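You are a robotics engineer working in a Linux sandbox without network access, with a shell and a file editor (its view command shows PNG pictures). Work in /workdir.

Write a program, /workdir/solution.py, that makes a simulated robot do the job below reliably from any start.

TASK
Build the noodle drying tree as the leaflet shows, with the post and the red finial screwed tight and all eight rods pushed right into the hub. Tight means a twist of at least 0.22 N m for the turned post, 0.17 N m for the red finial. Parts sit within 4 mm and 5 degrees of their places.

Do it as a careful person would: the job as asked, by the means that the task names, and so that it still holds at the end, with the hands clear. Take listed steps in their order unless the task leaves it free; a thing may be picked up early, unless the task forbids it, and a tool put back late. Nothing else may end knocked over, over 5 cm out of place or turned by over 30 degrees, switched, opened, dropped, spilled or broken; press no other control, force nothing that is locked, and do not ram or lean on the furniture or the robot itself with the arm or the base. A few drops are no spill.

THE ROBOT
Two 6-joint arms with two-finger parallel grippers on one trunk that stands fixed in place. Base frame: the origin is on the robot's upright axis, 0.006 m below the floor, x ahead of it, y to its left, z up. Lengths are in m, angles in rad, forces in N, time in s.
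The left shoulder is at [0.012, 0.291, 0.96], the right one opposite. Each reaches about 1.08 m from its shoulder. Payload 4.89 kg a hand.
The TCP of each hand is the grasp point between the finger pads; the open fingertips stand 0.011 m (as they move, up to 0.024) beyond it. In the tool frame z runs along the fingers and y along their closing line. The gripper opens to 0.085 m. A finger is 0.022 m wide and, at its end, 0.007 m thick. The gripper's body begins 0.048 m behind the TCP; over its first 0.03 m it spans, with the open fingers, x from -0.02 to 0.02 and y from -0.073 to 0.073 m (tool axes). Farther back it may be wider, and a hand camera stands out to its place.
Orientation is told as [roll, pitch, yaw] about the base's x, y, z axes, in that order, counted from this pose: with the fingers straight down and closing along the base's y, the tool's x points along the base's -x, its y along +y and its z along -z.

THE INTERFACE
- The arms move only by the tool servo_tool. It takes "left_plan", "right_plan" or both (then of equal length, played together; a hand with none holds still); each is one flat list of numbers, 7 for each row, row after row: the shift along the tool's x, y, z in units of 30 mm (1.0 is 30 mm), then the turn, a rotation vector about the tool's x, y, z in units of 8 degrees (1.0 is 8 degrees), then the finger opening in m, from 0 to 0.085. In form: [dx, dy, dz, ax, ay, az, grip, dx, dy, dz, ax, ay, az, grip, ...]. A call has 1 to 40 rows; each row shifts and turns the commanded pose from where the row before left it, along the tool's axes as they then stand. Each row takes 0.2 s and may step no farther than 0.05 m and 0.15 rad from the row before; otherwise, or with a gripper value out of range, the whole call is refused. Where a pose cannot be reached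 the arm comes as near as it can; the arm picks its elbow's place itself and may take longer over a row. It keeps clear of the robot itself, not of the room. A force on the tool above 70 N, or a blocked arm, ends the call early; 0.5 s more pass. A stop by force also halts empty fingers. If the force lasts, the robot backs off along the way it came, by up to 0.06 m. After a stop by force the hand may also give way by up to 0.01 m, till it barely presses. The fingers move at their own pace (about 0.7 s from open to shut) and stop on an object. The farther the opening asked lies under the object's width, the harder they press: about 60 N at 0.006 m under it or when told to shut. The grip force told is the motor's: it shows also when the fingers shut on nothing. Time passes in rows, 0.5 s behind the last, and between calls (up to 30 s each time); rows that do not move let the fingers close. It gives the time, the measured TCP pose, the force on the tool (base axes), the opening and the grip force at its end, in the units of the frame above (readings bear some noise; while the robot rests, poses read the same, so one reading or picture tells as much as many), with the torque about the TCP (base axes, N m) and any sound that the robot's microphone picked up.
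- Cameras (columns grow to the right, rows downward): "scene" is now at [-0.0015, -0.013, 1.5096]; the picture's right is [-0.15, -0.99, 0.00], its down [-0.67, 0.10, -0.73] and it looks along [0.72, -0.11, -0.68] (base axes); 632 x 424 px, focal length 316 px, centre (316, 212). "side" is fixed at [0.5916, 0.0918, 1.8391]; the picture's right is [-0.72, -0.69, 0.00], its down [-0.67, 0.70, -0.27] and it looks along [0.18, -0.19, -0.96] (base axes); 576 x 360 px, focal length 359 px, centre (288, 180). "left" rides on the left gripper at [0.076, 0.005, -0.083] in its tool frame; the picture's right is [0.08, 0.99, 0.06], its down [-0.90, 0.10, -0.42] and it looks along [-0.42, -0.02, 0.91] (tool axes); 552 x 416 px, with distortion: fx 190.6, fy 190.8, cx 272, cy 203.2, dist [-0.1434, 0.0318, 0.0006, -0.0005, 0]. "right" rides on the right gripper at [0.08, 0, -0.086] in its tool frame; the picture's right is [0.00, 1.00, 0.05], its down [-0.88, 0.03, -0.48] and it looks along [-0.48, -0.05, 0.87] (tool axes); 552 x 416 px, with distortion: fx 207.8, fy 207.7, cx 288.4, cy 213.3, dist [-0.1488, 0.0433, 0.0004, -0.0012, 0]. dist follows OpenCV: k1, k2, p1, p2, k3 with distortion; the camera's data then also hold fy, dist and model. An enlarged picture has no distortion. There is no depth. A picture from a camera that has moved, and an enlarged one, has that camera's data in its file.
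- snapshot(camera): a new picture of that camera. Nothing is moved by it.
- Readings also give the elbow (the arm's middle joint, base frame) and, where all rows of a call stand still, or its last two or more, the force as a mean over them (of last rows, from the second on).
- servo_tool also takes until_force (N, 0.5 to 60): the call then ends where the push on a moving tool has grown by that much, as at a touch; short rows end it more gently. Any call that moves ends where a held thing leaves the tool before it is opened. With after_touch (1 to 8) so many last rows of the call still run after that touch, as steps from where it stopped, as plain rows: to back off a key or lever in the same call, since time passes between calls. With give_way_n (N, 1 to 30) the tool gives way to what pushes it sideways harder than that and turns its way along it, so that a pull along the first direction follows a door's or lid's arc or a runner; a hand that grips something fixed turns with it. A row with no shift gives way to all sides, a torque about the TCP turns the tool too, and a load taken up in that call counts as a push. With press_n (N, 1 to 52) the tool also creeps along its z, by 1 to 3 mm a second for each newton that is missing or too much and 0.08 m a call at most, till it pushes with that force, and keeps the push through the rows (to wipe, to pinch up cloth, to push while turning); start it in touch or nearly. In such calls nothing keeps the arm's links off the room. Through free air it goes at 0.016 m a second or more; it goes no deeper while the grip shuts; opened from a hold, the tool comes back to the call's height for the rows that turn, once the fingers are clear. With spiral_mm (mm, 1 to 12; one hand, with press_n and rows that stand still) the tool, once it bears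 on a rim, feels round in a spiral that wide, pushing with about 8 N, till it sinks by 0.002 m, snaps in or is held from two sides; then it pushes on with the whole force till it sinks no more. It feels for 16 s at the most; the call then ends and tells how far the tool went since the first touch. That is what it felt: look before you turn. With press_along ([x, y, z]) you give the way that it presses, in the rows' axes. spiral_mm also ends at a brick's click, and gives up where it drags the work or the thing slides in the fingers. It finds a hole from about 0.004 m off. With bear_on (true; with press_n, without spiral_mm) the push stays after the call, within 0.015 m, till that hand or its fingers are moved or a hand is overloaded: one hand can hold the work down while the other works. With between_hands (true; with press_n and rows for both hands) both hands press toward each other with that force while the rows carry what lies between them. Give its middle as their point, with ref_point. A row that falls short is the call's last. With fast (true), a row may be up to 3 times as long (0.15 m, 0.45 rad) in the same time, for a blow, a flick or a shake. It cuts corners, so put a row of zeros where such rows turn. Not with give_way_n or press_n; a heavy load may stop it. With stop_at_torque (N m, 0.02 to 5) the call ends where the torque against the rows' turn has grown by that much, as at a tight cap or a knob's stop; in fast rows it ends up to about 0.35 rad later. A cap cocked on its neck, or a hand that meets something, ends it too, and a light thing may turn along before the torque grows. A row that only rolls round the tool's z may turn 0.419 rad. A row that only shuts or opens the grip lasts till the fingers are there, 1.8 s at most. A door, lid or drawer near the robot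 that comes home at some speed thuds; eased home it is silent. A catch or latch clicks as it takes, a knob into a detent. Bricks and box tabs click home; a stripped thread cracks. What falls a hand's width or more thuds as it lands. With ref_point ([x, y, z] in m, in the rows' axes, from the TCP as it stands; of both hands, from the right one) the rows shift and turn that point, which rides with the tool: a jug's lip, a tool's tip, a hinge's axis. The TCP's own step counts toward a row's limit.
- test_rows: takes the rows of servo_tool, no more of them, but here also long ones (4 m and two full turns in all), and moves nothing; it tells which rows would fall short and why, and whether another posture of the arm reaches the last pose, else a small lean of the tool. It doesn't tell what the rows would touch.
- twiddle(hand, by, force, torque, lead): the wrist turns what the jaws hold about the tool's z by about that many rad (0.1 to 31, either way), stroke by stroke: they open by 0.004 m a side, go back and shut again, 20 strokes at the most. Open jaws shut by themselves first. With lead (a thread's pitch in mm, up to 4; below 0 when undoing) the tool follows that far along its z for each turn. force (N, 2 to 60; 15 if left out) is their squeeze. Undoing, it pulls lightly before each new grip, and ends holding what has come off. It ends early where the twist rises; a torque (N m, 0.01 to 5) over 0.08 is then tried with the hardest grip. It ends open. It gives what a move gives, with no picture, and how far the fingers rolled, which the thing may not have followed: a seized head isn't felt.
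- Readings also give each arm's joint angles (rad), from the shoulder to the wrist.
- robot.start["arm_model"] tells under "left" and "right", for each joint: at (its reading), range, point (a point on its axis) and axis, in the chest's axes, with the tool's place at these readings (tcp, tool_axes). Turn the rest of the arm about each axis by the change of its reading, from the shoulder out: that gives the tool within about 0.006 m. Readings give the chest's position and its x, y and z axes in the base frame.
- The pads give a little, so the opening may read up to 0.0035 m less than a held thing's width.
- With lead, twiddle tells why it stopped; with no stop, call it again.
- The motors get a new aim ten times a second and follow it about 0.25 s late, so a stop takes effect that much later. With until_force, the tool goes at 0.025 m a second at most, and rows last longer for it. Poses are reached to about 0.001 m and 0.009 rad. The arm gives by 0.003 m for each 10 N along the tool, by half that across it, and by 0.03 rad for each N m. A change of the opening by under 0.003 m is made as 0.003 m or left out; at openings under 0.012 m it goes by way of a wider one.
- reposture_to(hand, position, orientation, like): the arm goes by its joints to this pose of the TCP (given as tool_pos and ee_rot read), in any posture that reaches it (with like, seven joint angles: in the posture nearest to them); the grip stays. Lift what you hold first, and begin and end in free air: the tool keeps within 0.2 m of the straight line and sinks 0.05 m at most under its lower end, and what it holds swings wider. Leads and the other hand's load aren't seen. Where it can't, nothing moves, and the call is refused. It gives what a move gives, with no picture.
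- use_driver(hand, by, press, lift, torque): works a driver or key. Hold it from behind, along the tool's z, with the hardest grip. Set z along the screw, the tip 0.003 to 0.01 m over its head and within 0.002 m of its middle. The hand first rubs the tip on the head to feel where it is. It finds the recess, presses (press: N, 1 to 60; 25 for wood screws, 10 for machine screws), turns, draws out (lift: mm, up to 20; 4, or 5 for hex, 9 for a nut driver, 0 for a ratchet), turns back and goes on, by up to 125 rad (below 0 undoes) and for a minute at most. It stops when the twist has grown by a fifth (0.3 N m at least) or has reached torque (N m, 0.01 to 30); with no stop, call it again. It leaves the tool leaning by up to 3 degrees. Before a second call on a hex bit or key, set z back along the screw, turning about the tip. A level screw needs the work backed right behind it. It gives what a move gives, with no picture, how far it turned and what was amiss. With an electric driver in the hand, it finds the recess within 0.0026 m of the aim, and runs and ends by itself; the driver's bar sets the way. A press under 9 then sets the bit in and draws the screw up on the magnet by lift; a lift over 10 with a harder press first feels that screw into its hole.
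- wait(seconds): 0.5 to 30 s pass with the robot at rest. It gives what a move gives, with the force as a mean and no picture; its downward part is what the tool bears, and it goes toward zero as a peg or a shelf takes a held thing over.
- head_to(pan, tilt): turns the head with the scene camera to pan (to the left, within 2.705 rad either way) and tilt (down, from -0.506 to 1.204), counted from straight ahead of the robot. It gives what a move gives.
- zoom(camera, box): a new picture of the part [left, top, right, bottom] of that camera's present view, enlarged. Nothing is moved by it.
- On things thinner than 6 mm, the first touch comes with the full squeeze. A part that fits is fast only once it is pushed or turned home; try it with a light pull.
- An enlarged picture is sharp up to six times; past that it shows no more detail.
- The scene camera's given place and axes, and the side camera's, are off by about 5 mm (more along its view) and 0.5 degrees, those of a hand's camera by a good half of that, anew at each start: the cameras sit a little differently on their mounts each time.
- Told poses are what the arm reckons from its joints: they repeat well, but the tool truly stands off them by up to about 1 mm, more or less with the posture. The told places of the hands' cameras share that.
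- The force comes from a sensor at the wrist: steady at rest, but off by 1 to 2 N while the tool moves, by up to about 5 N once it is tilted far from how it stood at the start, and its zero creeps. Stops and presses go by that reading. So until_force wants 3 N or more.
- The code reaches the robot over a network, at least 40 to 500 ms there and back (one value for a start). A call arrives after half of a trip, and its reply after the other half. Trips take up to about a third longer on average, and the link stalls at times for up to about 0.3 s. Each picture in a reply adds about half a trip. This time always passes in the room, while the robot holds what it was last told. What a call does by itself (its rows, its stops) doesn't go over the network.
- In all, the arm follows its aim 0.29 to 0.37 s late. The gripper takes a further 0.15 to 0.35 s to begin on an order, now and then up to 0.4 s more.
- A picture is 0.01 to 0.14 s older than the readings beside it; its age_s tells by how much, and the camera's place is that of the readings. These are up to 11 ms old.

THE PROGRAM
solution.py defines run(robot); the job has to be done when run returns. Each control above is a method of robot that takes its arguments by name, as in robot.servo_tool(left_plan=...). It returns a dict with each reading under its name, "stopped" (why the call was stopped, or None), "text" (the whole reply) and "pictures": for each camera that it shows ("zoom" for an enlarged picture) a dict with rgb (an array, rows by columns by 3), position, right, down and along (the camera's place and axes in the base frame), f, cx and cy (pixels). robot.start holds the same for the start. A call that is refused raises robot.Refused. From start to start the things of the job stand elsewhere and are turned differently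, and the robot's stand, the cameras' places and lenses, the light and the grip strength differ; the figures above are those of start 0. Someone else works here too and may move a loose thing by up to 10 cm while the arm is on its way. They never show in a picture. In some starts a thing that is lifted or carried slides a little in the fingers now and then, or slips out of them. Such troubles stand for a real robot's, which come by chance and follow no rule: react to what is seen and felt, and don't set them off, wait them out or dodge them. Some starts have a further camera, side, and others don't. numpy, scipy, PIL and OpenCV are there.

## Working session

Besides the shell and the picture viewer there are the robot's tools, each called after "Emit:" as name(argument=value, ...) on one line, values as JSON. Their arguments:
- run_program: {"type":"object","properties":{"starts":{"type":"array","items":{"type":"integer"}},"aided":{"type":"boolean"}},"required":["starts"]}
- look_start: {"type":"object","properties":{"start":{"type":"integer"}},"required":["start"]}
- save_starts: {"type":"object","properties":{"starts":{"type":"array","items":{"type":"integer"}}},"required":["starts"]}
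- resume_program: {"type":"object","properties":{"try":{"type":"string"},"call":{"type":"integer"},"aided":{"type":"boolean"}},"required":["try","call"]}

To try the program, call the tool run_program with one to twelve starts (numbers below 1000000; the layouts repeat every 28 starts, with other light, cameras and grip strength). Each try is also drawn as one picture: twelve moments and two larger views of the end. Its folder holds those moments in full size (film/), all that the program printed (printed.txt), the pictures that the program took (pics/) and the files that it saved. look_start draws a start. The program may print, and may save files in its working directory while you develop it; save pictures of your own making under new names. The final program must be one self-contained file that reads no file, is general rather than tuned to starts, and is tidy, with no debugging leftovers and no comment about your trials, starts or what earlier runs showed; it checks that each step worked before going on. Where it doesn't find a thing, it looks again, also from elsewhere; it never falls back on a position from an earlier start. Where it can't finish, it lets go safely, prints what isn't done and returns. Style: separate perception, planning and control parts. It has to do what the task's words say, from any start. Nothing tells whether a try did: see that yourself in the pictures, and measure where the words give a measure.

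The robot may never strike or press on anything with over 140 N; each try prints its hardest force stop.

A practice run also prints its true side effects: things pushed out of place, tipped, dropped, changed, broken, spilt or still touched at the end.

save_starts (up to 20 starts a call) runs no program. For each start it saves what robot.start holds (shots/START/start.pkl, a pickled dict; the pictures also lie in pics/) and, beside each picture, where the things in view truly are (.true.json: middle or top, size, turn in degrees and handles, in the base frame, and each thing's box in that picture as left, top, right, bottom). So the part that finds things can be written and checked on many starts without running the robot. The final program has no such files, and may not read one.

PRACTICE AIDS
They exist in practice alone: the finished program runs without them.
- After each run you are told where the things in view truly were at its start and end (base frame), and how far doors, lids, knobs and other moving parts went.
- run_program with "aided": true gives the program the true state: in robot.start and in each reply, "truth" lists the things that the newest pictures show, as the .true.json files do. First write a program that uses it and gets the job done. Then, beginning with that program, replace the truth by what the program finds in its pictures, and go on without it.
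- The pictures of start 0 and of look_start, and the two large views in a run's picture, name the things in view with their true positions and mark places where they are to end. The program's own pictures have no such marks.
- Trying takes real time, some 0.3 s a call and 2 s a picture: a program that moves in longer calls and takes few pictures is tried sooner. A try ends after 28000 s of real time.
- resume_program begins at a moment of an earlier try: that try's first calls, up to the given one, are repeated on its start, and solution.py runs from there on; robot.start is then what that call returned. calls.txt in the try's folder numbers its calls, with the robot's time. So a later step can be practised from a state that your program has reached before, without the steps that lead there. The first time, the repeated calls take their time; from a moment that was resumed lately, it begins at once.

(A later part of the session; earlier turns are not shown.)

```bash
cd /workdir && cat src/32_plan.py src/40_rig.py
```

```text
Grasps = namedtuple("Grasps", "pose width cost")  # tool poses in the part's frame
Grip = namedtuple("Grip", "hand pose width cost")  # one chosen grasp
Socket = namedtuple("Socket", "base pose depth")  # a part goes in along its -z, by `depth`, to this pose on `base`

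PLAY = 0.011  # how much wider than a part the fingers open
STANDOFF = 0.05  # how far before a grasp the hand stops to look
LIFT = 0.06
HOPELESS = 25.0  # a plan that costs this much would touch something
HANDOVER_COST = 12.0
FIRST_STROKE = 0.9  # the turn that starts a thread
TURNED_OVER = motion(turn=np.pi * X)


def spins(count):
    return motion(turn=np.linspace(0, 2 * np.pi, count, endpoint=False)[:, None] * UP)


def backed(pose, distance=STANDOFF):
    return pose @ motion(-distance * UP)


def swung(pose, angles, centre):
    """A pose turned about the upright line through a centre."""
    return motion(turn=np.asarray(angles)[..., None] * UP, about=centre) @ pose


def symmetries(shape, count):
    """Turns that leave a part as good as it was."""
    return np.concatenate([spins(count), spins(count) @ TURNED_OVER]) if shape.name == "rod" else spins(count)


def approaches(shape, count):
    """Turns about its axis from which a part can be pinched; the hub's boss lines itself up in the jaws."""
    if shape.kind.sides == 8:
        return np.concatenate([spins(8) @ motion(turn=skew * UP) for skew in (0, -0.14, 0.14)]), np.repeat([0, 4, 4], 8)
    return symmetries(shape, count), 0


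@lru_cache(maxsize=None)
def grasps_of(shape):
    """All pinches across a part's axis, from one side of it, that keep the gripper off the part."""
    height, slant, side, depth = combinations(shape.level(shape.kind.pinches), np.radians(np.arange(0, 181, 7.5)),
                                              (-1, 1), (0.004, 0.0065, 0.009, 0.014))
    width = 2 * shape.radius_at(height)
    forward = np.sin(slant)[:, None] * X - np.cos(slant)[:, None] * UP
    pose = frame(height[:, None] * UP - (fingertip(width) - depth)[:, None] * forward, forward,
                 np.cross(side[:, None] * Y, forward))
    free = np.ones(len(pose), bool)
    for distance, play in ((0, 0.007), (0.012, PLAY), (0.025, PLAY)):
        balls = moved(backed(pose, distance), gripper_balls(width + play))
        free &= np.all(shape.distance(balls[..., :3]) - balls[..., 3] > 0.0014 + 0.1 * balls[..., 3], 1)
    cost = 250 * np.maximum(0.011 - depth, 0) - 20 * depth + 15 * np.abs(height * np.sin(slant)) + 0.3
    return Grasps(pose[free], width[free], cost[free])


def cheapest(costs, extra):
    """The index and total of the least of `costs` plus `extra`, which is reckoned only where it can matter."""
    order = np.argsort(costs, axis=None)
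    best = None, np.inf
    for start in range(0, np.isfinite(costs).sum(), 300):
        batch = np.unravel_index(order[start:min(start + 300, np.isfinite(costs).sum())], costs.shape)
        if costs[batch][0] >= min(best[1], 2 * HOPELESS):
            break
        totals = costs[batch] + extra(*batch)
        if totals.min() < best[1]:
            best = tuple(index[totals.argmin()] for index in batch), totals.min()
    return best


class Planner:
    """Chooses grasps and ways by their cost: awkward postures and nearness to things cost, contact is hopeless."""

    def __init__(self, rig, table, parts):
        self.rig, self.table, self.parts = rig, table, parts

    def strain(self, hand, poses):
        """The cost of the arm's postures; infinite out of reach."""
        q = self.rig.arms[hand].solve(poses)
        tilt = np.arccos(np.clip(-poses[..., 2, 2], -1, 1))
        cost = (4 * ramp(q[..., 2], 0.65, 0.15) ** 2 + ramp(np.abs(q[..., 5]), 2.6, 3.0)
                + 1.5 * tilt ** 2 + 6 * ramp(tilt, 1.0, 1.6))
        return np.where(q[..., 2] > 0.15, cost, np.inf)

    def crowding(self, hand, poses, opening, ignore=(), margin=0.002):
        """The cost of how near the arm, and what it holds, come to other things."""
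        opening = np.broadcast_to(opening, poses.shape[:-2])
        balls = [self.rig.balls(hand, poses, opening)]
        balls += [moved(poses @ part.pose, part.shape.balls) for part in self.parts
                  if part.carrier == hand and part not in ignore]
        balls = np.nan_to_num(np.concatenate(balls, -2))
        centres, radii = balls[..., :3], balls[..., 3]
        distance = self.table.distance(centres)
        for part in self.parts:
            if part not in ignore and part.carrier != hand and not part.lost:
                pose = part.where(self.rig.tools)
                near = np.abs(centres - place(pose)).max(-1) < part.shape.extent + 1.5 * radii + np.max(margin)
                distance[near] = np.minimum(distance[near], part.shape.distance(apply(inverse(pose), centres[near])))
        other = self.rig.balls(OTHER[hand])
        gap, nearest = cKDTree(other[:, :3]).query(centres, distance_upper_bound=0.2)
        distance = np.minimum(distance, gap - other[nearest % len(other), 3])
        squeeze = np.max(1 - (distance - radii) / (margin + 0.45 * radii), -1).clip(0, 4)
        return 4 * squeeze ** 2 + 60 * np.maximum(squeeze - 0.75, 0)

    def mounting(self, hand, shape, grasps, sockets, count=24):
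        """For each grasp, the least cost of putting the part into one of the sockets, that socket and the tool's pose."""
        homes = np.array([socket.base.where(self.rig.tools) @ socket.pose for socket in sockets])
        poses = homes[:, None] @ symmetries(shape, count) @ grasps.pose[:, None, None]
        before = motion((sockets[0].depth + 0.03) * axis(homes))[:, None] @ poses
        mouths = place(homes) - shape.half * axis(homes)
        eyes = place(poses @ self.rig.mounts[hand])
        cost = np.maximum(self.strain(hand, poses), self.strain(hand, before)) + 20 * norm(eyes - mouths[:, None])
        stages = [poses]
        if shape.name in THREADS:
            stages.append(swung(poses, -FIRST_STROKE, mouths[0]))
            cost = cost + self.swing_strain(hand, poses, -FIRST_STROKE, mouths[0])
        shortlist = np.argsort(cost.reshape(len(cost), -1), 1)[:, :count // 3]
        index = (np.arange(len(cost))[:, None], *np.unravel_index(shortlist, cost.shape[1:]))
        cost, ok = cost[index], np.isfinite(cost[index])
        held = [part for part in self.parts if part.carrier in HANDS]
        opening = np.broadcast_to(grasps.width[:, None] + PLAY, ok.shape)[ok]
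        with self.rig.imagined_home(OTHER[hand]):
            cost[ok] += np.max([self.crowding(hand, stage[index][ok], opening, held) for stage in stages], 0)
        best = np.arange(len(cost)), cost.argmin(1)
        return cost[best] - 2, index[1][best], poses[index][best]

    def swing_strain(self, hand, poses, angle, centre):
        """The worst strain while poses turn about an upright line; infinite where the wrist would have to unwind."""
        way = np.array([swung(poses, share * angle, centre) for share in np.linspace(0, 1, 3 + int(abs(angle) / 0.8))])
        jumps = np.abs(np.diff(self.rig.arms[hand].solve(way)[..., 5], axis=0)).max(0) > 2
        return np.where(jumps, np.inf, self.strain(hand, way).max(0))

    def pick(self, part, sockets, hands=HANDS):
        """The best grip on a lying part, minding that it is to go into one of the sockets."""
        grasps, (turns, skew_cost) = grasps_of(part.shape), approaches(part.shape, 72)
        local = turns @ grasps.pose[:, None]
        poses = part.pose @ local
        best = Grip(None, None, None, np.inf)
        for hand in hands:
            cost = np.maximum(self.strain(hand, poses), self.strain(hand, motion(0.03 * UP) @ backed(poses, 0.003)))
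            usable = np.isfinite(cost).any(1)
            if not usable.any():
                continue
            onward = self.mounting(hand, part.shape, Grasps(*(field[usable] for field in grasps)), sockets)[0]
            cost[usable] += (grasps.cost[usable] + np.minimum(onward, HANDOVER_COST))[:, None] + skew_cost

            def crowding(i, j):
                stages = ((0, PLAY), (0, 0), (0.025, PLAY))
                return np.max([self.crowding(hand, backed(poses[i, j], distance), grasps.width[i] + play, [part])
                               for distance, play in stages], 0)

            with self.rig.imagined_home(OTHER[hand]):
                index, total = cheapest(np.where(cost < best.cost, cost, np.inf), crowding)
            if total < best.cost:
                best = Grip(hand, local[index], grasps.width[index[0]], total)
        return best

    def handover(self, part, sockets):
        """Where the hand that holds a part should offer it, and the other hand's grip on it."""
        giver, taker = part.carrier, OTHER[part.carrier]
        grasps, (turns, skew_cost) = grasps_of(part.shape), approaches(part.shape, 12)
        onward = self.mounting(taker, part.shape, grasps, sockets)[0]
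        local = motion(turn=bearing(axis(inverse(part.pose), 1)) * UP * (part.shape.kind.sides > 8)) @ turns
        local = local @ grasps.pose[:, None]
        holding = moved(inverse(part.pose), gripper_balls(self.rig.opening(giver) + PLAY))
        taking = moved(local, gripper_balls(grasps.width + PLAY)[:, None])
        gap = np.min([np.min(norm(taking[..., :3] - ball[:3]) - 1.25 * (taking[..., 3] + ball[3]), -1)
                      for ball in holding], 0)
        spread = np.arccos(np.clip(axis(local) @ axis(inverse(part.pose)), -1, 1))
        cost = (grasps.cost + np.minimum(onward, HANDOVER_COST + 3))[:, None] + skew_cost + 2 * ramp(gap, 0.01, 0)
        cost = np.where(gap > 0.001, cost + 3 * ramp(spread, 1.6, 3), np.inf)
        i, j = np.unravel_index(np.argsort(cost, axis=None)[:40], cost.shape)

        front = np.arange(0.6, 0.9, 0.02)[:, None] * X
        spot = front[np.argmax(self.table.margin(front) > 0.13)] + (self.table.height + 0.22) * UP
        tilt, toward, roll = combinations(np.radians([15, 30, 45, 60, 75]), *[np.radians(np.arange(0, 360, 20))] * 2)
        attitudes = motion(turn=tilt[:, None] * heading(toward)) @ frame(np.zeros(3), -UP, heading(roll))
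        spots = spot + np.array([(0, 0, 0), (-0.08, 0, 0.16)])
        offers = (motion(spots)[:, None] @ attitudes @ motion(-place(part.pose))).reshape(-1, 4, 4)
        takes = offers[:, None] @ part.pose @ local[i, j]
        total = self.strain(giver, offers)[:, None] + self.strain(taker, takes) + cost[i, j]

        def crowding(offer, take):
            first = self.rig.balls(giver, offers[offer], np.full(len(offer), 0.04))
            second = self.rig.balls(taker, takes[offer, take], grasps.width[i[take]])
            first, second = first[:, first[0, :, 3] > 0.03, None], second[:, None, second[0, :, 3] > 0.02]
            between = np.min(norm(first[..., :3] - second[..., :3]) - first[..., 3] - second[..., 3], (1, 2))
            with self.rig.imagined_home(taker):
                giving = self.crowding(giver, offers[offer], 0.04, margin=0.03)
            with self.rig.imagined_home(giver):
                receiving = self.crowding(taker, takes[offer, take], 0.04, [part], 0.03)
            return (giving + receiving + HOPELESS * ramp(between, 0.05, 0.01) ** 2
                    + 0.2 * self.strain(giver, backed(offers[offer])) + 0.2 * self.strain(taker, backed(takes[offer, take])))

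        index, total = cheapest(total, crowding)
        if total > HOPELESS + HANDOVER_COST:
            raise Trouble(f"the {part.shape.name} cannot be passed to the other hand")
        offer, take = index
        return offers[offer], Grip(taker, local[i[take], j[take]], grasps.width[i[take]], total)

    def turning(self, part, angles, centre, tilt_cost=0.0):
        """The best grip on a mounted part for turning it about the tree by one of the angles, and that angle.

        Earlier angles are preferred.
        """
        grasps, turns = grasps_of(part.shape), symmetries(part.shape, 24)
        local = turns @ grasps.pose[:, None]
        poses = part.where(self.rig.tools) @ local
        grasp, turn = np.nonzero(poses[..., 2, 2] < -0.45)
        poses, best = poses[grasp, turn], (Grip(None, None, None, np.inf), 0.0)
        for hand, (rank, angle) in itertools.product(HANDS, enumerate(angles)):
            cost = (self.swing_strain(hand, poses, angle, centre) + 0.3 * self.strain(hand, backed(poses, 0.035))
                    + grasps.cost[grasp] + 0.7 * rank + tilt_cost * norm(poses[:, :2, 2]))

            def crowding(i):
                opening = grasps.width[grasp[i]] + PLAY
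                riders = [other for other in self.parts if other.carrier is not None]
                way = swung(poses[i], np.linspace(0.25, 1, 4)[:, None] * angle, centre)
                return np.maximum(self.crowding(hand, poses[i], opening, [part]),
                                  self.crowding(hand, way, opening, riders).max(0))

            with self.rig.imagined_home(OTHER[hand]):
                index, total = cheapest(np.where(cost < best[0].cost, cost, np.inf), crowding)
            if total < best[0].cost:
                best = Grip(hand, local[grasp[index], turn[index]], grasps.width[grasp[index]], total), angle
        return best

    def laying(self, part):
        """The tool's pose for laying a held part down on a free spot of the table."""
        hand, shape = part.carrier, part.shape
        spots = self.table.grid[::10, ::10].reshape(-1, 3)
        room = np.minimum(self.table.margin(spots) - 0.05, self.table.space[::10, ::10, 0].ravel())
        for other in self.parts:
            if other.carrier is None and not other.lost:
                room = np.minimum(room, other.shape.distance(apply(inverse(other.pose), spots + 0.015 * UP)))
        spots = spots[room > min(shape.extent + 0.02, room.max() - 0.01)]
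        rests = [rest for rest in shape.kind.rests if shape.name != "rod" or rest[1] < 10]
        lying = np.concatenate([poses[::max(1, len(poses) // 12)] for poses in resting_poses(shape, rests)])
        tools = (lying[:, None] @ symmetries(shape, 24) @ inverse(part.pose)).reshape(-1, 4, 4)
        poses = motion(spots)[:, None] @ tools[np.argsort(tools[:, 2, 2])[:60]]
        cost = self.strain(hand, poses) + 3 * norm(place(poses) - place(self.rig.tools[hand]))
        index, _ = cheapest(cost, lambda i, j: self.crowding(hand, poses[i, j], self.rig.opening(hand) + PLAY, [part]))
        if index is None:
            raise Trouble(f"there is no spot to lay the {shape.name} down")
        return poses[index]

    def vantage(self, hand, near, target):
        """A pose of the hand, turned like `near` and not far from it, from which its camera sees a part well."""
        shifts = np.stack(combinations((-0.04, 0, 0.04, 0.08), (-0.04, 0, 0.04), (0, -0.04, -0.08)), -1)
        poses, pose = near @ motion(shifts), target.where(self.rig.tools)
        seen = []
        for tool in poses:
            view = self.rig.preview(hand, tool)
            seen.append(view.shows(apply(pose, target.shape.outline(apply(inverse(pose), view.eye), 40)[0])).mean())
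        cost = self.strain(hand, poses) + self.crowding(hand, poses, self.rig.opening(hand), margin=0.01)
        return poses[np.argmin(cost + 12 * norm(shifts) - 6 * np.minimum(seen, 0.85))]

    def lookout(self, hand, spot, target, roll):
        """A pose above all clutter from which the hand's camera sees a spot of the table and a target."""
        outward = unit((spot - self.rig.arms[hand].base) * (1, 1, 0))
        nearer, extra = combinations(np.arange(0, 0.7, 0.03), (0, 0.3, -0.3))
        eyes = spot * (1, 1, 0) - nearer[:, None] * outward + (self.table.height + 0.49) * UP
        right = heading(bearing(outward) + np.pi / 2 + (roll + extra) * self.rig.arms[hand].mirror[1, 1])
        poses = frame(eyes, (spot + target) / 2 - eyes, right) @ motion(turn=-0.3 * X) @ inverse(self.rig.mounts[hand])
        return poses[np.argmax(self.strain(hand, poses) < 3.5)]

    def route(self, hand, goal):
        """Postures that lead the hand through free air to a goal; between them each joint moves evenly."""
        arm, ends = self.rig.arms[hand], np.array([self.rig.tools[hand], goal])
        inward = unit((arm.base - place(ends)) * (1, 1, 0))
        detours = [motion(up * UP + back * inward) @ ends for up, back in ((0.05, 0.005), (0.13, 0.04), (0.26, 0.12))]
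        nodes = arm.solve(np.concatenate([ends, backed(ends, 0.08), *detours, [self.rig.homes[hand]]]))
        nodes[0] = self.rig.posture(hand)
        if np.isnan(nodes[1, 0]):
            raise Trouble("a pose is out of reach")
        nodes = nodes[~np.isnan(nodes[:, 0])]
        costs = np.zeros((len(nodes), len(nodes)))
        for a, b in itertools.combinations(range(len(nodes)), 2):
            poses = sweep(arm, nodes[a], nodes[b], 0.4)
            away = norm(place(poses)[:, None] - place(ends)).min(1, keepdims=True)
            crowding = self.crowding(hand, poses, self.rig.opening(hand), margin=np.minimum(0.004 + 0.4 * away, 0.05))
            costs[a, b] = 0.5 + 0.08 * len(poses) + 0.5 * crowding.sum() + crowding.max()
            if b == 1 and crowding.max() < 0.3:
                break
        _, previous = dijkstra(costs, directed=False, indices=0, return_predecessors=True)
        order = [1]
        while order[0]:
            order.insert(0, previous[order[0]])
        return nodes[order]


def sweep(arm, start, end, pace=1.0):
    """Tool poses from one posture to another, without the first, at most `pace` times a row's limit apart."""
    coarse = arm.forward(np.linspace(start, end, 13))
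    steps = inverse(coarse[:-1]) @ coarse[1:]
    count = 12 * max(norm(place(steps)).max() / 0.044, norm(turn_of(steps)).max() / 0.135) / pace
    return arm.forward(np.linspace(start, end, int(count) + 2)[1:])


def lined_up(tool, held, home):
    """The tool's pose that brings the axis and middle of a held part onto those of its home."""
    way = axis(held) * np.sign(axis(held) @ axis(home))
    return motion(place(home) - place(held), turn_between(way, axis(home)), place(held)) @ tool


# ======================================================================================
# Control
# ======================================================================================

class Rig:
    """The robot: its readings, its moves and its cameras."""

    def __init__(self, robot):
        self.robot, start = robot, robot.start
        self.arms = {hand: Arm(hand, start["arm_model"][hand], np.array(start["chest position"])) for hand in HANDS}
        self.homes = {hand: frame(self.arms[hand].base * (1, 0.9, 1) + (0.4, 0, 0.25), -UP, -X) for hand in HANDS}
        self.read(start)
        self.asked = {hand: min(self.opening(hand), 0.085) for hand in HANDS}
        self.lenses = {camera: Lens() for camera in ("scene", *HANDS)}
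        self.cameras = {camera: View(start["pictures"][camera], lens) for camera, lens in self.lenses.items()}
        self.mounts = {hand: inverse(self.tools[hand]) @ self.cameras[hand].pose for hand in HANDS}

    def read(self, reply):
        self.reply = reply
        self.tools = {hand: motion(reply[hand + "_tool_pos"],
                                   Rotation.from_euler("xyz", reply[hand + "_ee_rot"]).as_rotvec())
                      @ frame(np.zeros(3), -UP, -X) for hand in HANDS}

    def opening(self, hand):
        return self.reply[hand + "_opening"]

    def force(self, hand):
        return np.array(self.reply[hand + "_ft_force"])

    def twist(self, hand, centre):
        """The torque on the hand about the upright line through a centre."""
        return (self.reply[hand + "_moment"] + np.cross(place(self.tools[hand]) - centre, self.force(hand)))[2]

    def posture(self, hand):
        return self.arms[hand].solve(self.tools[hand], strict=False)

    def balls(self, hand, poses=None, opening=None):
        """Balls that stand in for an arm: as it is now, or with its tool at given poses."""
        if poses is None:
            poses, opening = self.tools[hand], self.opening(hand)
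        gripper = gripper_balls(opening, place(backed(self.mounts[hand], 0.02)))
        return np.concatenate([moved(poses, gripper), self.arms[hand].balls(self.arms[hand].solve(poses, False))], -2)

    @contextmanager
    def imagined_home(self, hand):
        """Lets plans be made as if this hand had gone home already."""
        tools = self.tools
        self.tools = {**tools, hand: self.homes[hand]}
        try:
            yield
        finally:
            self.tools = tools

    def preview(self, camera, tool=None):
        """The geometry of a camera's whole picture: now, or with its hand at a given pose."""
        view = copy.copy(self.cameras[camera])
        if camera in HANDS:
            tool = self.tools[camera] if tool is None else tool
            view.pose, view.balls = tool @ self.mounts[camera], self.balls(camera, tool, self.opening(camera))
        return view

    def look(self, camera, points=None, border=0.012):
        """A new picture: the whole view, or an enlargement that frames the points."""
        if points is None:
            picture = self.robot.snapshot(camera=camera)["pictures"][camera]
        else:
            view = self.preview(camera)
            pixels = view.project(np.reshape(points, (-1, 1, 3)) + border * np.r_[np.eye(3), -np.eye(3)])
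            low, high = np.clip([pixels.min((0, 1)), pixels.max((0, 1))], 0, view.size)
            size = view.size * np.clip(np.max((high - low) / view.size), 1 / 6, 1)
            low = np.clip((low + high - size) / 2, 0, view.size - size)
            picture = self.robot.zoom(camera=camera, box=[int(x) for x in np.r_[low, low + size]])["pictures"]["zoom"]
        return View(picture, self.lenses[camera], self.tools, np.concatenate([self.balls(hand) for hand in HANDS]))

    def turn_head(self, pan):
        self.read(self.robot.head_to(pan=pan, tilt=self.reply["head pan, tilt"][1]))
        self.cameras["scene"] = self.look("scene")

    def follow(self, hand, poses, **options):
        """Leads the tool through the poses, one to a row. Returns why it stopped early, or None."""
        steps = inverse(np.concatenate([[self.tools[hand]], poses[:-1]])) @ poses
        rows = np.c_[place(steps) / 0.03, turn_of(steps) / np.radians(8), np.full(len(steps), self.asked[hand])]
        for chunk in np.array_split(rows, -(-len(rows) // 40)):
            self.read(self.robot.servo_tool(**{hand + "_plan": chunk.ravel().tolist()}, **options))
            if self.reply["stopped"]:
                break
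        return self.reply["stopped"]

    def stay(self, hand, rows, **options):
        return self.follow(hand, np.array([self.tools[hand]] * rows), **options)

    def set_fingers(self, hand, opening):
        self.asked[hand] = float(np.clip(opening, 0, 0.085))
        self.stay(hand, 3)

    def travel(self, hand, postures):
        """Goes through free air from posture to posture."""
        legs = [sweep(self.arms[hand], start, end) for start, end in zip(postures, postures[1:])]
        stop = self.follow(hand, np.concatenate([np.concatenate([leg, leg[-1:]]) for leg in legs]))
        if stop:
            raise Trouble(f"the {hand} hand was stopped on its way: {stop}")

    def slide(self, hand, pose, step=0.015, **options):
        """Goes straight to a pose. Returns why it stopped early, or None."""
        return self.follow(hand, line(self.tools[hand], pose, step), **options)

    def settle(self, hand, pose, point=np.zeros(3), tolerance=0.0004):
        """Goes straight to a pose and corrects till a point of the tool stands within the tolerance."""
        for _ in range(5):
            self.follow(hand, np.concatenate([line(self.tools[hand], pose, 0.008, 0.05), [pose]]))
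            if norm(apply(self.tools[hand], point) - apply(pose, point)) < tolerance:
                break

    def swing(self, hand, angle, centre, rise=0.0, step=0.14, **options):
        """Turns the tool about the upright line through a centre while it rises. Returns why it stopped, or None."""
        share = np.linspace(0, 1, int(abs(angle) / step) + 2)[1:]
        return self.follow(hand, motion(share[:, None] * rise * UP) @ swung(self.tools[hand], share * angle, centre),
                           **options)
```

```bash
cd /workdir && cat src/50_bench.py src/52_skills.py
```

```text
# ======================================================================================
# The job
# ======================================================================================

class Bench:
    """What is known of the work, and the looking that keeps it true."""

    USUAL_TABLE_HEIGHT = 0.75  # a first guess only; the survey measures it

    def __init__(self, rig):
        self.rig, self.parts, self.foot = rig, [], None
        self.table = Table(rig.cameras["scene"], self.USUAL_TABLE_HEIGHT)
        self.planner = Planner(rig, self.table, self.parts)

    def named(self, name):
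        return [part for part in self.parts if part.shape.name == name]

    def mounted(self):
        return [part for part in self.parts if isinstance(part.carrier, Part)]

    def where(self, part):
        return part.where(self.rig.tools)

    def go(self, hand, pose):
        self.rig.travel(hand, self.planner.route(hand, pose))

    def go_home(self, *hands):
        for hand in hands:
            if norm(place(self.rig.tools[hand]) - place(self.rig.homes[hand])) > 0.03:
                self.go(hand, self.rig.homes[hand])

    def look_at(self, camera, *parts, border=0.012):
        points = [apply(self.where(part), part.shape.mesh).reshape(-1, 3) for part in parts]
        return self.rig.look(camera, np.concatenate(points), border)

    def survey(self):
        """Calibrates the cameras, finds all parts and maps what else stands on the table."""
        self.parts.clear()
        self.go_home(*HANDS)
        self.foot = self.spot_foot()
        overviews = self.calibrate()
        self.parts.append(self.foot)
        size = self.foot.shape.size
        self.table.measure(overviews[-1], self.foot.pose[2, 3] - self.foot.shape.half)
        for name, count in (("post", 1), ("hub", 1), ("finial", 1), ("rod", 8)):
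            shape = Shape(name, size)
            for part, _ in itertools.islice(self.search(shape, shape.kind.rests[:1], self.viewpoints()), count):
                self.parts.append(part)
            while len(self.named(name)) < count:
                self.parts.append(Part(shape, self.foot.pose))
                self.find_again(self.parts[-1])
        block, post = Shape("block", size), self.named("post")[0]
        for part, _ in itertools.islice(self.search(block, block.kind.rests, ["scene"], place(post.pose), 0.25), 1):
            self.parts.append(part)
        self.table.map_clutter(overviews, self.parts)
        note("survey", size, self.table.height, [(p.shape.name, place(p.pose)) for p in self.parts[:4]], len(self.parts))  #DBG

    def spot_foot(self):
        """Finds the foot while neither its size nor the table's height is known well."""
        for pan in (None, 0.0, 0.4, -0.4):
            if pan is not None:
                self.rig.turn_head(pan)
            overview, shape = self.rig.look("scene"), Shape("foot", 1.0)
            self.table.measure(overview, self.table.height)
            for pose in guesses(shape, shape.kind.rests, overview, self.table, place(self.table.pose), 0.8, 3):
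                foot = Part(shape, pose)
                view = self.look_at("scene", foot, border=0.04)
                if fit([(foot, view)], [Freedom(foot, [0.02, 0.02, 0], 0, pose, 0.05)], 0.016)[0] > 0.55:
                    return foot
        raise Trouble("the foot was not found")

    def lookouts(self):
        """Brings each hand in turn to three places over the table; yields the hand and the place's number."""
        foot = place(self.foot.pose)
        ahead = unit(foot * (1, 1, 0))
        for hand, aside in zip(HANDS, (np.cross(UP, ahead), np.cross(ahead, UP))):
            stations = ((0.3 * aside, 0.0), (0.15 * aside + 0.15 * ahead, 2.5), (0 * aside, -1.5))
            for number, (offset, roll) in enumerate(stations):
                self.go(hand, self.planner.lookout(hand, foot + offset, foot, roll))
                yield hand, number
            self.go_home(hand)

    def viewpoints(self):
        """Yields cameras that overlook the table: the scene camera first, then the hands' from several places."""
        self.go_home(*HANDS)
        yield "scene"
        for hand, _ in self.lookouts():
            yield hand

    def calibrate(self):
        """Fits the cameras' mounts and the foot's place and size to pictures of the foot and the finger pads.

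        Returns the overviews of the table that were taken on the way.
        """
        rig, foot = self.rig, self.foot
        rig.asked = dict.fromkeys(HANDS, 0.085)
        sightings, pads, overviews, freedoms = [], [], [], []
        for hand, number in self.lookouts():
            view = self.look_at(hand, foot, border=0.02)
            sightings.append((foot, view))
            freedoms.append(Freedom(view, 0.0005, 0.0005, view.pose))
            if number == 0:
                balance_white(view, foot)
                pads += [(Part(Pads, np.eye(4), hand), rig.look(hand, apply(rig.tools[hand], (0, y, -0.005)), 0.02))
                         for y in (-0.044, 0.044)]
            overviews.append(rig.look(hand))
        sightings.append((foot, self.look_at("scene", foot, border=0.03)))
        balance_white(sightings[-1][1], foot)
        freedoms += [Freedom(foot, 0.02, 0, foot.pose, 0.05), Freedom(rig.lenses["scene"], [0.003, 0.003, 0.009], 0.006)]
        freedoms += [Freedom(rig.lenses[hand], [0.002, 0.002, 0.005], 0.003) for hand in HANDS]
        fit(sightings, freedoms, 0.025)
        matches = fit(sightings + pads, freedoms, 0.004)
        note("calibration", np.array(matches))  #DBG
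        if np.sort(matches)[1] < 0.55:
            raise Trouble("the pictures of the foot do not agree")
        self.foot = Part(Shape("foot", norm(axis(foot.pose))), motion(place(foot.pose)))
        return overviews + [rig.look("scene")]

    def search(self, shape, rests, cameras, centre=None, radius=0.8):
        """Yields lying parts of this shape that are not known yet, each with the picture that shows it."""
        def known(pose, view):
            return any(coincide(shape, pose, other, view) for other in self.parts if not other.lost)

        centre = place(self.table.pose) if centre is None else centre
        for camera in cameras:
            overview = self.rig.look(camera)
            poses = (pose for pose in guesses(shape, rests, overview, self.table, centre, radius, 60)
                     if not known(pose, overview))
            for pose in itertools.islice(poses, 14 if shape.name == "rod" else 3 + len(rests)):
                view = self.look_at(camera, Part(shape, pose), border=0.06)
                for part in recognise(shape, rests, view, self.table, place(pose), 0.05):
                    if not known(part.pose, view):
                        yield part, view

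    def find_again(self, part):
        """Looks for a part that is not where it was, and fixes its pose from two sides."""
        part.lost = True
        for found, first in self.search(part.shape, part.shape.kind.rests, self.viewpoints()):
            spot = place(found.pose)
            hand = HANDS[int(spot[1] < 0)]
            if first.lens is self.rig.lenses["scene"]:
                self.go(hand, self.planner.lookout(hand, spot + np.sign(spot[1]) * 0.15 * Y, spot, 0.0))
                second = self.look_at(hand, found, border=0.04)
                self.go_home(hand)
            else:
                second = self.look_at("scene", found, border=0.04)
            freedom = Freedom(found, [0.002, 0.002, 0.02], [0.1, 0.1, 0.03], frame(spot, spot - first.eye, X))
            match = fit_widely([(found, first), (found, second)], freedom)
            note("found again?", part.shape.name, place(found.pose), axis(found.pose), match)  #DBG
            if match > 0.65:
                part.pose, part.lost = found.pose, False
                return
        raise Trouble(f"the {part.shape.name} was not found")

    def watch_lying(self, hand, part):
        """Measures a part on the table, and its neighbours, with a hand's camera."""
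        view, before = self.rig.look(hand), part.pose
        match = fit_widely([(part, view)], lying_freedom(part))
        note("lying", part.shape.name, match, (place(part.pose) - place(before)) * 1000)  #DBG
        if match < 0.55:
            part.lost = True
            raise Trouble(f"the {part.shape.name} is not where it was")

    def held_freedom(self, part):
        """A held part can slide along the pads and pivot between them."""
        return Freedom(part, [0.006, 0.0005, 0.004], [0.012, 0.12, 0.012], motion(0.012 * UP))

    def watch_held(self, part):
        """Measures how a part sits in the hand."""
        hand, before = part.carrier, part.pose
        match = fit_widely([(part, self.look_at(hand, part, border=0.02))], self.held_freedom(part))
        note("held", part.shape.name, match, (place(part.pose) - place(before)) * 1000, turn_of(part.pose @ inverse(before)))  #DBG
        if match < 0.45:
            part.pose = before
            raise Trouble(f"the {part.shape.name} is not seen in the {hand} hand")

    def tree_freedoms(self, shift, spin):
        """The tree can slide on the table, and the hub can spin on the post."""
        freedoms = [Freedom(self.foot, [shift, shift, 0.001], 0, self.foot.pose)]
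        return freedoms + [Freedom(part, 0, [0, 0, spin]) for part in self.mounted() if part.shape.name == "hub"]

    def watch_tree(self, hand):
        """Measures the tree, as far as it is built, with a hand's camera."""
        trunk = [self.foot] + [part for part in self.mounted() if part.shape.name in ("post", "hub")]
        view, before = self.look_at(hand, *trunk), self.foot.pose
        matches = fit([(part, view) for part in trunk], self.tree_freedoms(0.004, 0.15), 0.01)
        note("tree", np.array(matches), (place(self.foot.pose) - place(before)) * 1000)  #DBG
        if max(matches) < 0.5:
            self.foot.pose = before
            raise Trouble("the tree is not where it was")

    def watch_joint(self, part, socket):
        """Measures a held part against the part that it is about to go into."""
        hand, before = part.carrier, (self.where(part), self.where(socket.base))
        home = self.where(socket.base) @ socket.pose
        mouth = apply(home, (socket.depth - part.shape.half) * UP)
        wide = self.look_at(hand, part, socket.base)
        close = self.rig.look(hand, [mouth, mouth + 0.04 * axis(home)], max(1.3 * part.shape.radius, 0.03))
        sightings = [(seen, view) for seen in (part, socket.base) for view in (wide, close)]
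        matches = fit(sightings, [self.held_freedom(part)] + self.tree_freedoms(0.0007, 0.02), 0.003)
        note("joint", np.array(matches), *[(place(self.where(p)) - place(b)) * 1000 for p, b in zip((part, socket.base), before)])  #DBG
        return matches[0]

    def gap(self, part, home, views):
        """Measures how far a mounted part stands out of its home."""
        tilt = 0.04 if part.shape.name == "rod" else 0.005
        freedom = Freedom(part, [0.0003, 0.0003, 0.005], [tilt, tilt, 0], home @ motion(-part.shape.half * UP))
        match = fit_widely([(part, view) for view in views], freedom)
        gap = (place(part.pose) - place(home)) @ axis(home)
        note("gap", part.shape.name, match, gap * 1000, axis(self.where(part))[2])  #DBG
        return gap if match > 0.4 else None


class Hands:
    """Taking, passing, joining and turning parts. Each of these checks itself and raises Trouble if it fails."""

    def __init__(self, bench):
        self.bench, self.rig, self.planner = bench, bench.rig, bench.planner

    def reach_for(self, part, grip):
        """Brings the open fingers round a part, after a last look at it from close by."""
        bench, rig, hand = self.bench, self.rig, grip.hand
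        planned = bench.where(part) @ grip.pose
        rig.asked[hand] = min(grip.width + 0.035, 0.085)
        bench.go(hand, backed(planned, STANDOFF if np.isfinite(self.planner.strain(hand, backed(planned))) else 0.035))
        if part.carrier is None:
            bench.watch_lying(hand, part)
        elif part.carrier in HANDS:
            if fit_widely([(part, bench.look_at(hand, part))], Freedom(part, 0.003, 0.03)) < 0.45:
                raise Trouble(f"the {hand} hand does not see the {part.shape.name} that it is offered")
        else:
            bench.watch_tree(hand)
        pose = bench.where(part) @ grip.pose
        if norm(place(pose) - place(planned)) > 0.007:
            raise Trouble(f"the {part.shape.name} has moved")
        rig.asked[hand] = grip.width + PLAY
        rig.settle(hand, backed(pose, 0.03), tolerance=0.0007)
        stop = rig.slide(hand, pose, 0.004, until_force=7)
        note("reach", hand, (place(pose) - place(planned)) * 1000, (place(inverse(pose) @ rig.tools[hand])) * 1000, stop)  #DBG
        if stop and norm(place(rig.tools[hand]) - place(pose)) > 0.003:
            rig.slide(hand, backed(pose, 0.035))
            raise Trouble(f"the fingers met something beside the {part.shape.name}")

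    def close_on(self, part, grip, squeeze=0.008):
        self.rig.set_fingers(grip.hand, grip.width - squeeze)
        note("closed", self.rig.opening(grip.hand) - grip.width, self.rig.reply[grip.hand + "_finger_force"], self.rig.force(grip.hand))  #DBG
        if not -0.0045 < self.rig.opening(grip.hand) - grip.width < 0.004:
            self.let_go(grip.hand, grip.width)
            raise Trouble(f"the {grip.hand} hand did not get hold of the {part.shape.name}")

    def let_go(self, hand, width=None):
        self.rig.set_fingers(hand, (width or self.rig.opening(hand)) + PLAY)
        self.rig.slide(hand, backed(self.rig.tools[hand], 0.04))

    def take(self, part, grip):
        """Takes a part from the table or from the other hand."""
        rig, giver = self.rig, part.carrier
        note("take", part.shape.name, grip.hand, "cost", grip.cost, "at", place(grip.pose), axis(grip.pose), "tool", axis(self.bench.where(part) @ grip.pose))  #DBG
        self.reach_for(part, grip)
        self.close_on(part, grip)
        part.pose, part.carrier = inverse(grip.pose), grip.hand
        if giver:
            self.let_go(giver)
        else:
            lifted = motion(0.03 * UP) @ backed(rig.tools[grip.hand], 0.003)
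            rig.follow(grip.hand, np.concatenate([line(rig.tools[grip.hand], lifted, 0.01), [backed(lifted, 0.02)]]))
        self.bench.watch_held(part)

    def plan_mounting(self, part, sockets):
        """For a part as it now sits in the hand: the cost of mounting it, the socket and the tool's pose there."""
        held = Grasps(inverse(part.pose)[None], np.array([self.rig.opening(part.carrier)]), np.zeros(1))
        costs, indices, poses = self.planner.mounting(part.carrier, part.shape, held, sockets, 72)
        note("mounting cost", costs[0], axis(poses[0]))  #DBG
        return costs[0], sockets[indices[0]], poses[0]

    def fetch(self, part, sockets):
        """Gets a part into a hand that can mount it. Returns the socket and the tool's pose there."""
        if part.carrier is None:
            grip = self.planner.pick(part, sockets)
            if grip.cost > HOPELESS + HANDOVER_COST + 10:
                raise Trouble(f"no hand can get at the {part.shape.name}")
            self.bench.go_home(OTHER[grip.hand])
            self.take(part, grip)
        for patience in (2, 4, 8, 12):
            cost, socket, pose = self.plan_mounting(part, sockets)
            if cost < HANDOVER_COST + patience:
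                self.bench.go_home(OTHER[part.carrier])
                return socket, pose
            offer, grip = self.planner.handover(part, sockets)
            self.bench.go_home(grip.hand)
            self.bench.go(part.carrier, offer)
            self.bench.watch_held(part)
            self.take(part, grip)
        raise Trouble(f"no hand can bring the {part.shape.name} to its place")

    def present(self, part, sockets):
        """Brings a part just before a socket, in line with it. Returns the socket and the tool's pose when home."""
        bench, rig = self.bench, self.rig
        socket, pose = self.fetch(part, sockets)
        hand = part.carrier

        def aim(gap):
            return lined_up(pose, pose @ part.pose, bench.where(socket.base) @ socket.pose @ motion(gap * UP))

        landmark = socket.base if socket.base.shape.name == "hub" else bench.foot
        bench.go(hand, self.planner.vantage(hand, aim(socket.depth + 0.025), landmark))
        bench.watch_tree(hand)
        for _ in range(3):
            bench.watch_held(part)
            bench.go(hand, aim(socket.depth + 0.014))
            if bench.watch_joint(part, socket) > 0.7:
                break
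        mouth = apply(bench.where(socket.base) @ socket.pose, -part.shape.half * UP)
        rig.settle(hand, aim(socket.depth + 0.003), apply(inverse(aim(0)), mouth))
        return socket, aim(0)

    def push(self, hand, home, way, force):
        """Pushes toward the tool's home pose till something resists. Returns how far short of it the tool stops."""
        rig = self.rig
        way_left = (place(home) - place(rig.tools[hand])) @ way
        stop = rig.slide(hand, motion((way_left + 0.004) * way) @ rig.tools[hand], 0.0012, until_force=force)
        note("push", apply(inverse(frame(place(home), -way, UP + .1 * X)), place(rig.tools[hand])) * 1000, rig.force(hand), stop and stop[:70])  #DBG
        return (place(home) - place(rig.tools[hand])) @ way

    def attach(self, part, socket, gap=0.0):
        """Notes that a held part now sits in a socket, and lets go of it."""
        hand, held = part.carrier, inverse(self.bench.where(socket.base)) @ self.bench.where(part)
        part.pose = frame(apply(socket.pose, gap * UP), axis(socket.pose), axis(held, 0))
        part.carrier = socket.base
        self.let_go(hand)

    def plug_in(self, part, sockets):
        """Slides a part all the way into one of the sockets. Returns that socket."""
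        socket, home = self.present(part, sockets)
        hand, way = part.carrier, -axis(self.bench.where(socket.base) @ socket.pose)
        short = self.push(hand, home, way, 4)
        if 0.0015 < short < socket.depth - 0.004:
            short = self.push(hand, home, way, 7)
        if short > 0.003:
            self.rig.slide(hand, motion((short - socket.depth - 0.015) * way) @ self.rig.tools[hand], 0.004)
            raise Trouble(f"the {part.shape.name} did not go in")
        self.attach(part, socket)
        return socket

    def start_thread(self, part, socket):
        """Sets a threaded part on, gives it a first turn and tries it with a light pull."""
        rig = self.rig
        socket, home = self.present(part, [socket])
        hand = part.carrier
        hanging = rig.force(hand)[2]
        short = self.push(hand, home, -UP, 5)
        press = dict(press_n=6, press_along=(-rig.tools[hand][2, :3]).tolist())
        if short > socket.depth - 0.002:
            rig.stay(hand, 3, spiral_mm=3, **press)
            note("spiral", rig.reply["text"][:300])  #DBG
        stop = rig.swing(hand, -FIRST_STROKE, place(self.bench.where(part)), step=0.06, stop_at_torque=0.25, **press)
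        short = (place(rig.tools[hand]) - place(home))[2]
        note("first stroke", short * 1000, rig.force(hand), stop)  #DBG
        seated = rig.tools[hand]
        rig.follow(hand, motion(np.r_[1:6, 5, 5][:, None] * 0.001 * UP) @ seated)
        note("pull", (place(rig.tools[hand]) - place(seated)) * 1000, rig.force(hand), hanging)  #DBG
        if rig.force(hand)[2] > hanging - 3.5:
            rig.slide(hand, motion(0.02 * UP) @ seated)
            raise Trouble(f"the thread of the {part.shape.name} did not catch")
        rig.slide(hand, motion(-0.003 * UP) @ rig.tools[hand])
        self.attach(part, socket, short)

    def screw_down(self, part, socket):
        """Turns a started part, stroke by stroke, till it is tight."""
        bench, rig = self.bench, self.rig
        grip, stroke = self.planner.turning(part, (-3.0, -2.2, -1.5, -0.9), place(bench.foot.pose), tilt_cost=8)
        note("screw", grip.hand, grip.cost, stroke)  #DBG
        if grip.cost > HOPELESS + 10:
            raise Trouble(f"no hand can turn the {part.shape.name}")
        hand = grip.hand
        bench.go_home(OTHER[hand])
        self.reach_for(part, grip)
        start, centre, tight = bench.where(part) @ grip.pose, place(bench.foot.pose), False
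        for _ in range(int(80 / -stroke)):
            rig.settle(hand, start, tolerance=0.0006)
            slack = rig.twist(hand, centre)
            self.close_on(part, grip, squeeze=0.003)
            stop = rig.swing(hand, stroke, centre, PITCH * stroke / (2 * np.pi), stop_at_torque=0.12)
            turned = turn_of(rig.tools[hand] @ inverse(start))[2]
            note("stroke", turned, rig.twist(hand, centre) - slack, rig.force(hand), stop and stop[:80])  #DBG
            tight = stop and self.tighten(part, grip, slack)
            sunk = min(-PITCH * turned / (2 * np.pi), part.pose[2, 3] - socket.pose[2, 3])
            part.pose, start = motion(-sunk * UP) @ part.pose, motion(-sunk * UP) @ start
            if tight:
                break
            rig.set_fingers(hand, grip.width + PLAY)
            rig.swing(hand, -turned, centre)
        self.let_go(hand, grip.width)
        if not tight:
            raise Trouble(f"the {part.shape.name} does not get tight")

    def tighten(self, part, grip, slack):
        """Turns on in small steps with a hard grip. Returns whether the twist rose well past tight."""
        rig, centre = self.rig, place(self.bench.foot.pose)
        self.close_on(part, grip)
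        for _ in range(20):
            rig.stay(grip.hand, 2)
            twist = rig.twist(grip.hand, centre) - slack
            note("  twist", twist, turn_of(rig.tools[grip.hand] @ inverse(self.bench.where(part) @ grip.pose))[2])  #DBG
            if twist > 1.6 * THREADS[part.shape.name]:
                return True
            rig.swing(grip.hand, -0.012, centre)
        return False

    def turn_hub(self, rod, grip, angle):
        """Swings the hub round by one of its rods, and then pushes that rod home."""
        bench, rig = self.bench, self.rig
        bench.go_home(OTHER[grip.hand])
        self.reach_for(rod, grip)
        self.close_on(rod, grip)
        if angle:
            start = rig.tools[grip.hand]
            rig.swing(grip.hand, angle, place(bench.foot.pose), step=0.05)
            rod.carrier.pose = swung(rod.carrier.pose, turn_of(rig.tools[grip.hand] @ inverse(start))[2], np.zeros(3))
            note("hub turned", angle, rig.force(grip.hand))  #DBG
        inward = unit((place(bench.foot.pose) - place(bench.where(rod))) * (1, 1, 0))
        self.push(grip.hand, motion(0.02 * inward) @ rig.tools[grip.hand], inward, 4)
        self.let_go(grip.hand)

    def lay_down(self, part):
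        """Lays a held part on a free spot of the table."""
        hand, pose = part.carrier, self.planner.laying(part)
        self.bench.go(hand, motion(0.03 * UP) @ pose)
        self.rig.slide(hand, motion(-0.01 * UP) @ pose, 0.002, until_force=4)
        part.pose, part.carrier = self.bench.where(part), None
        self.let_go(hand)
```

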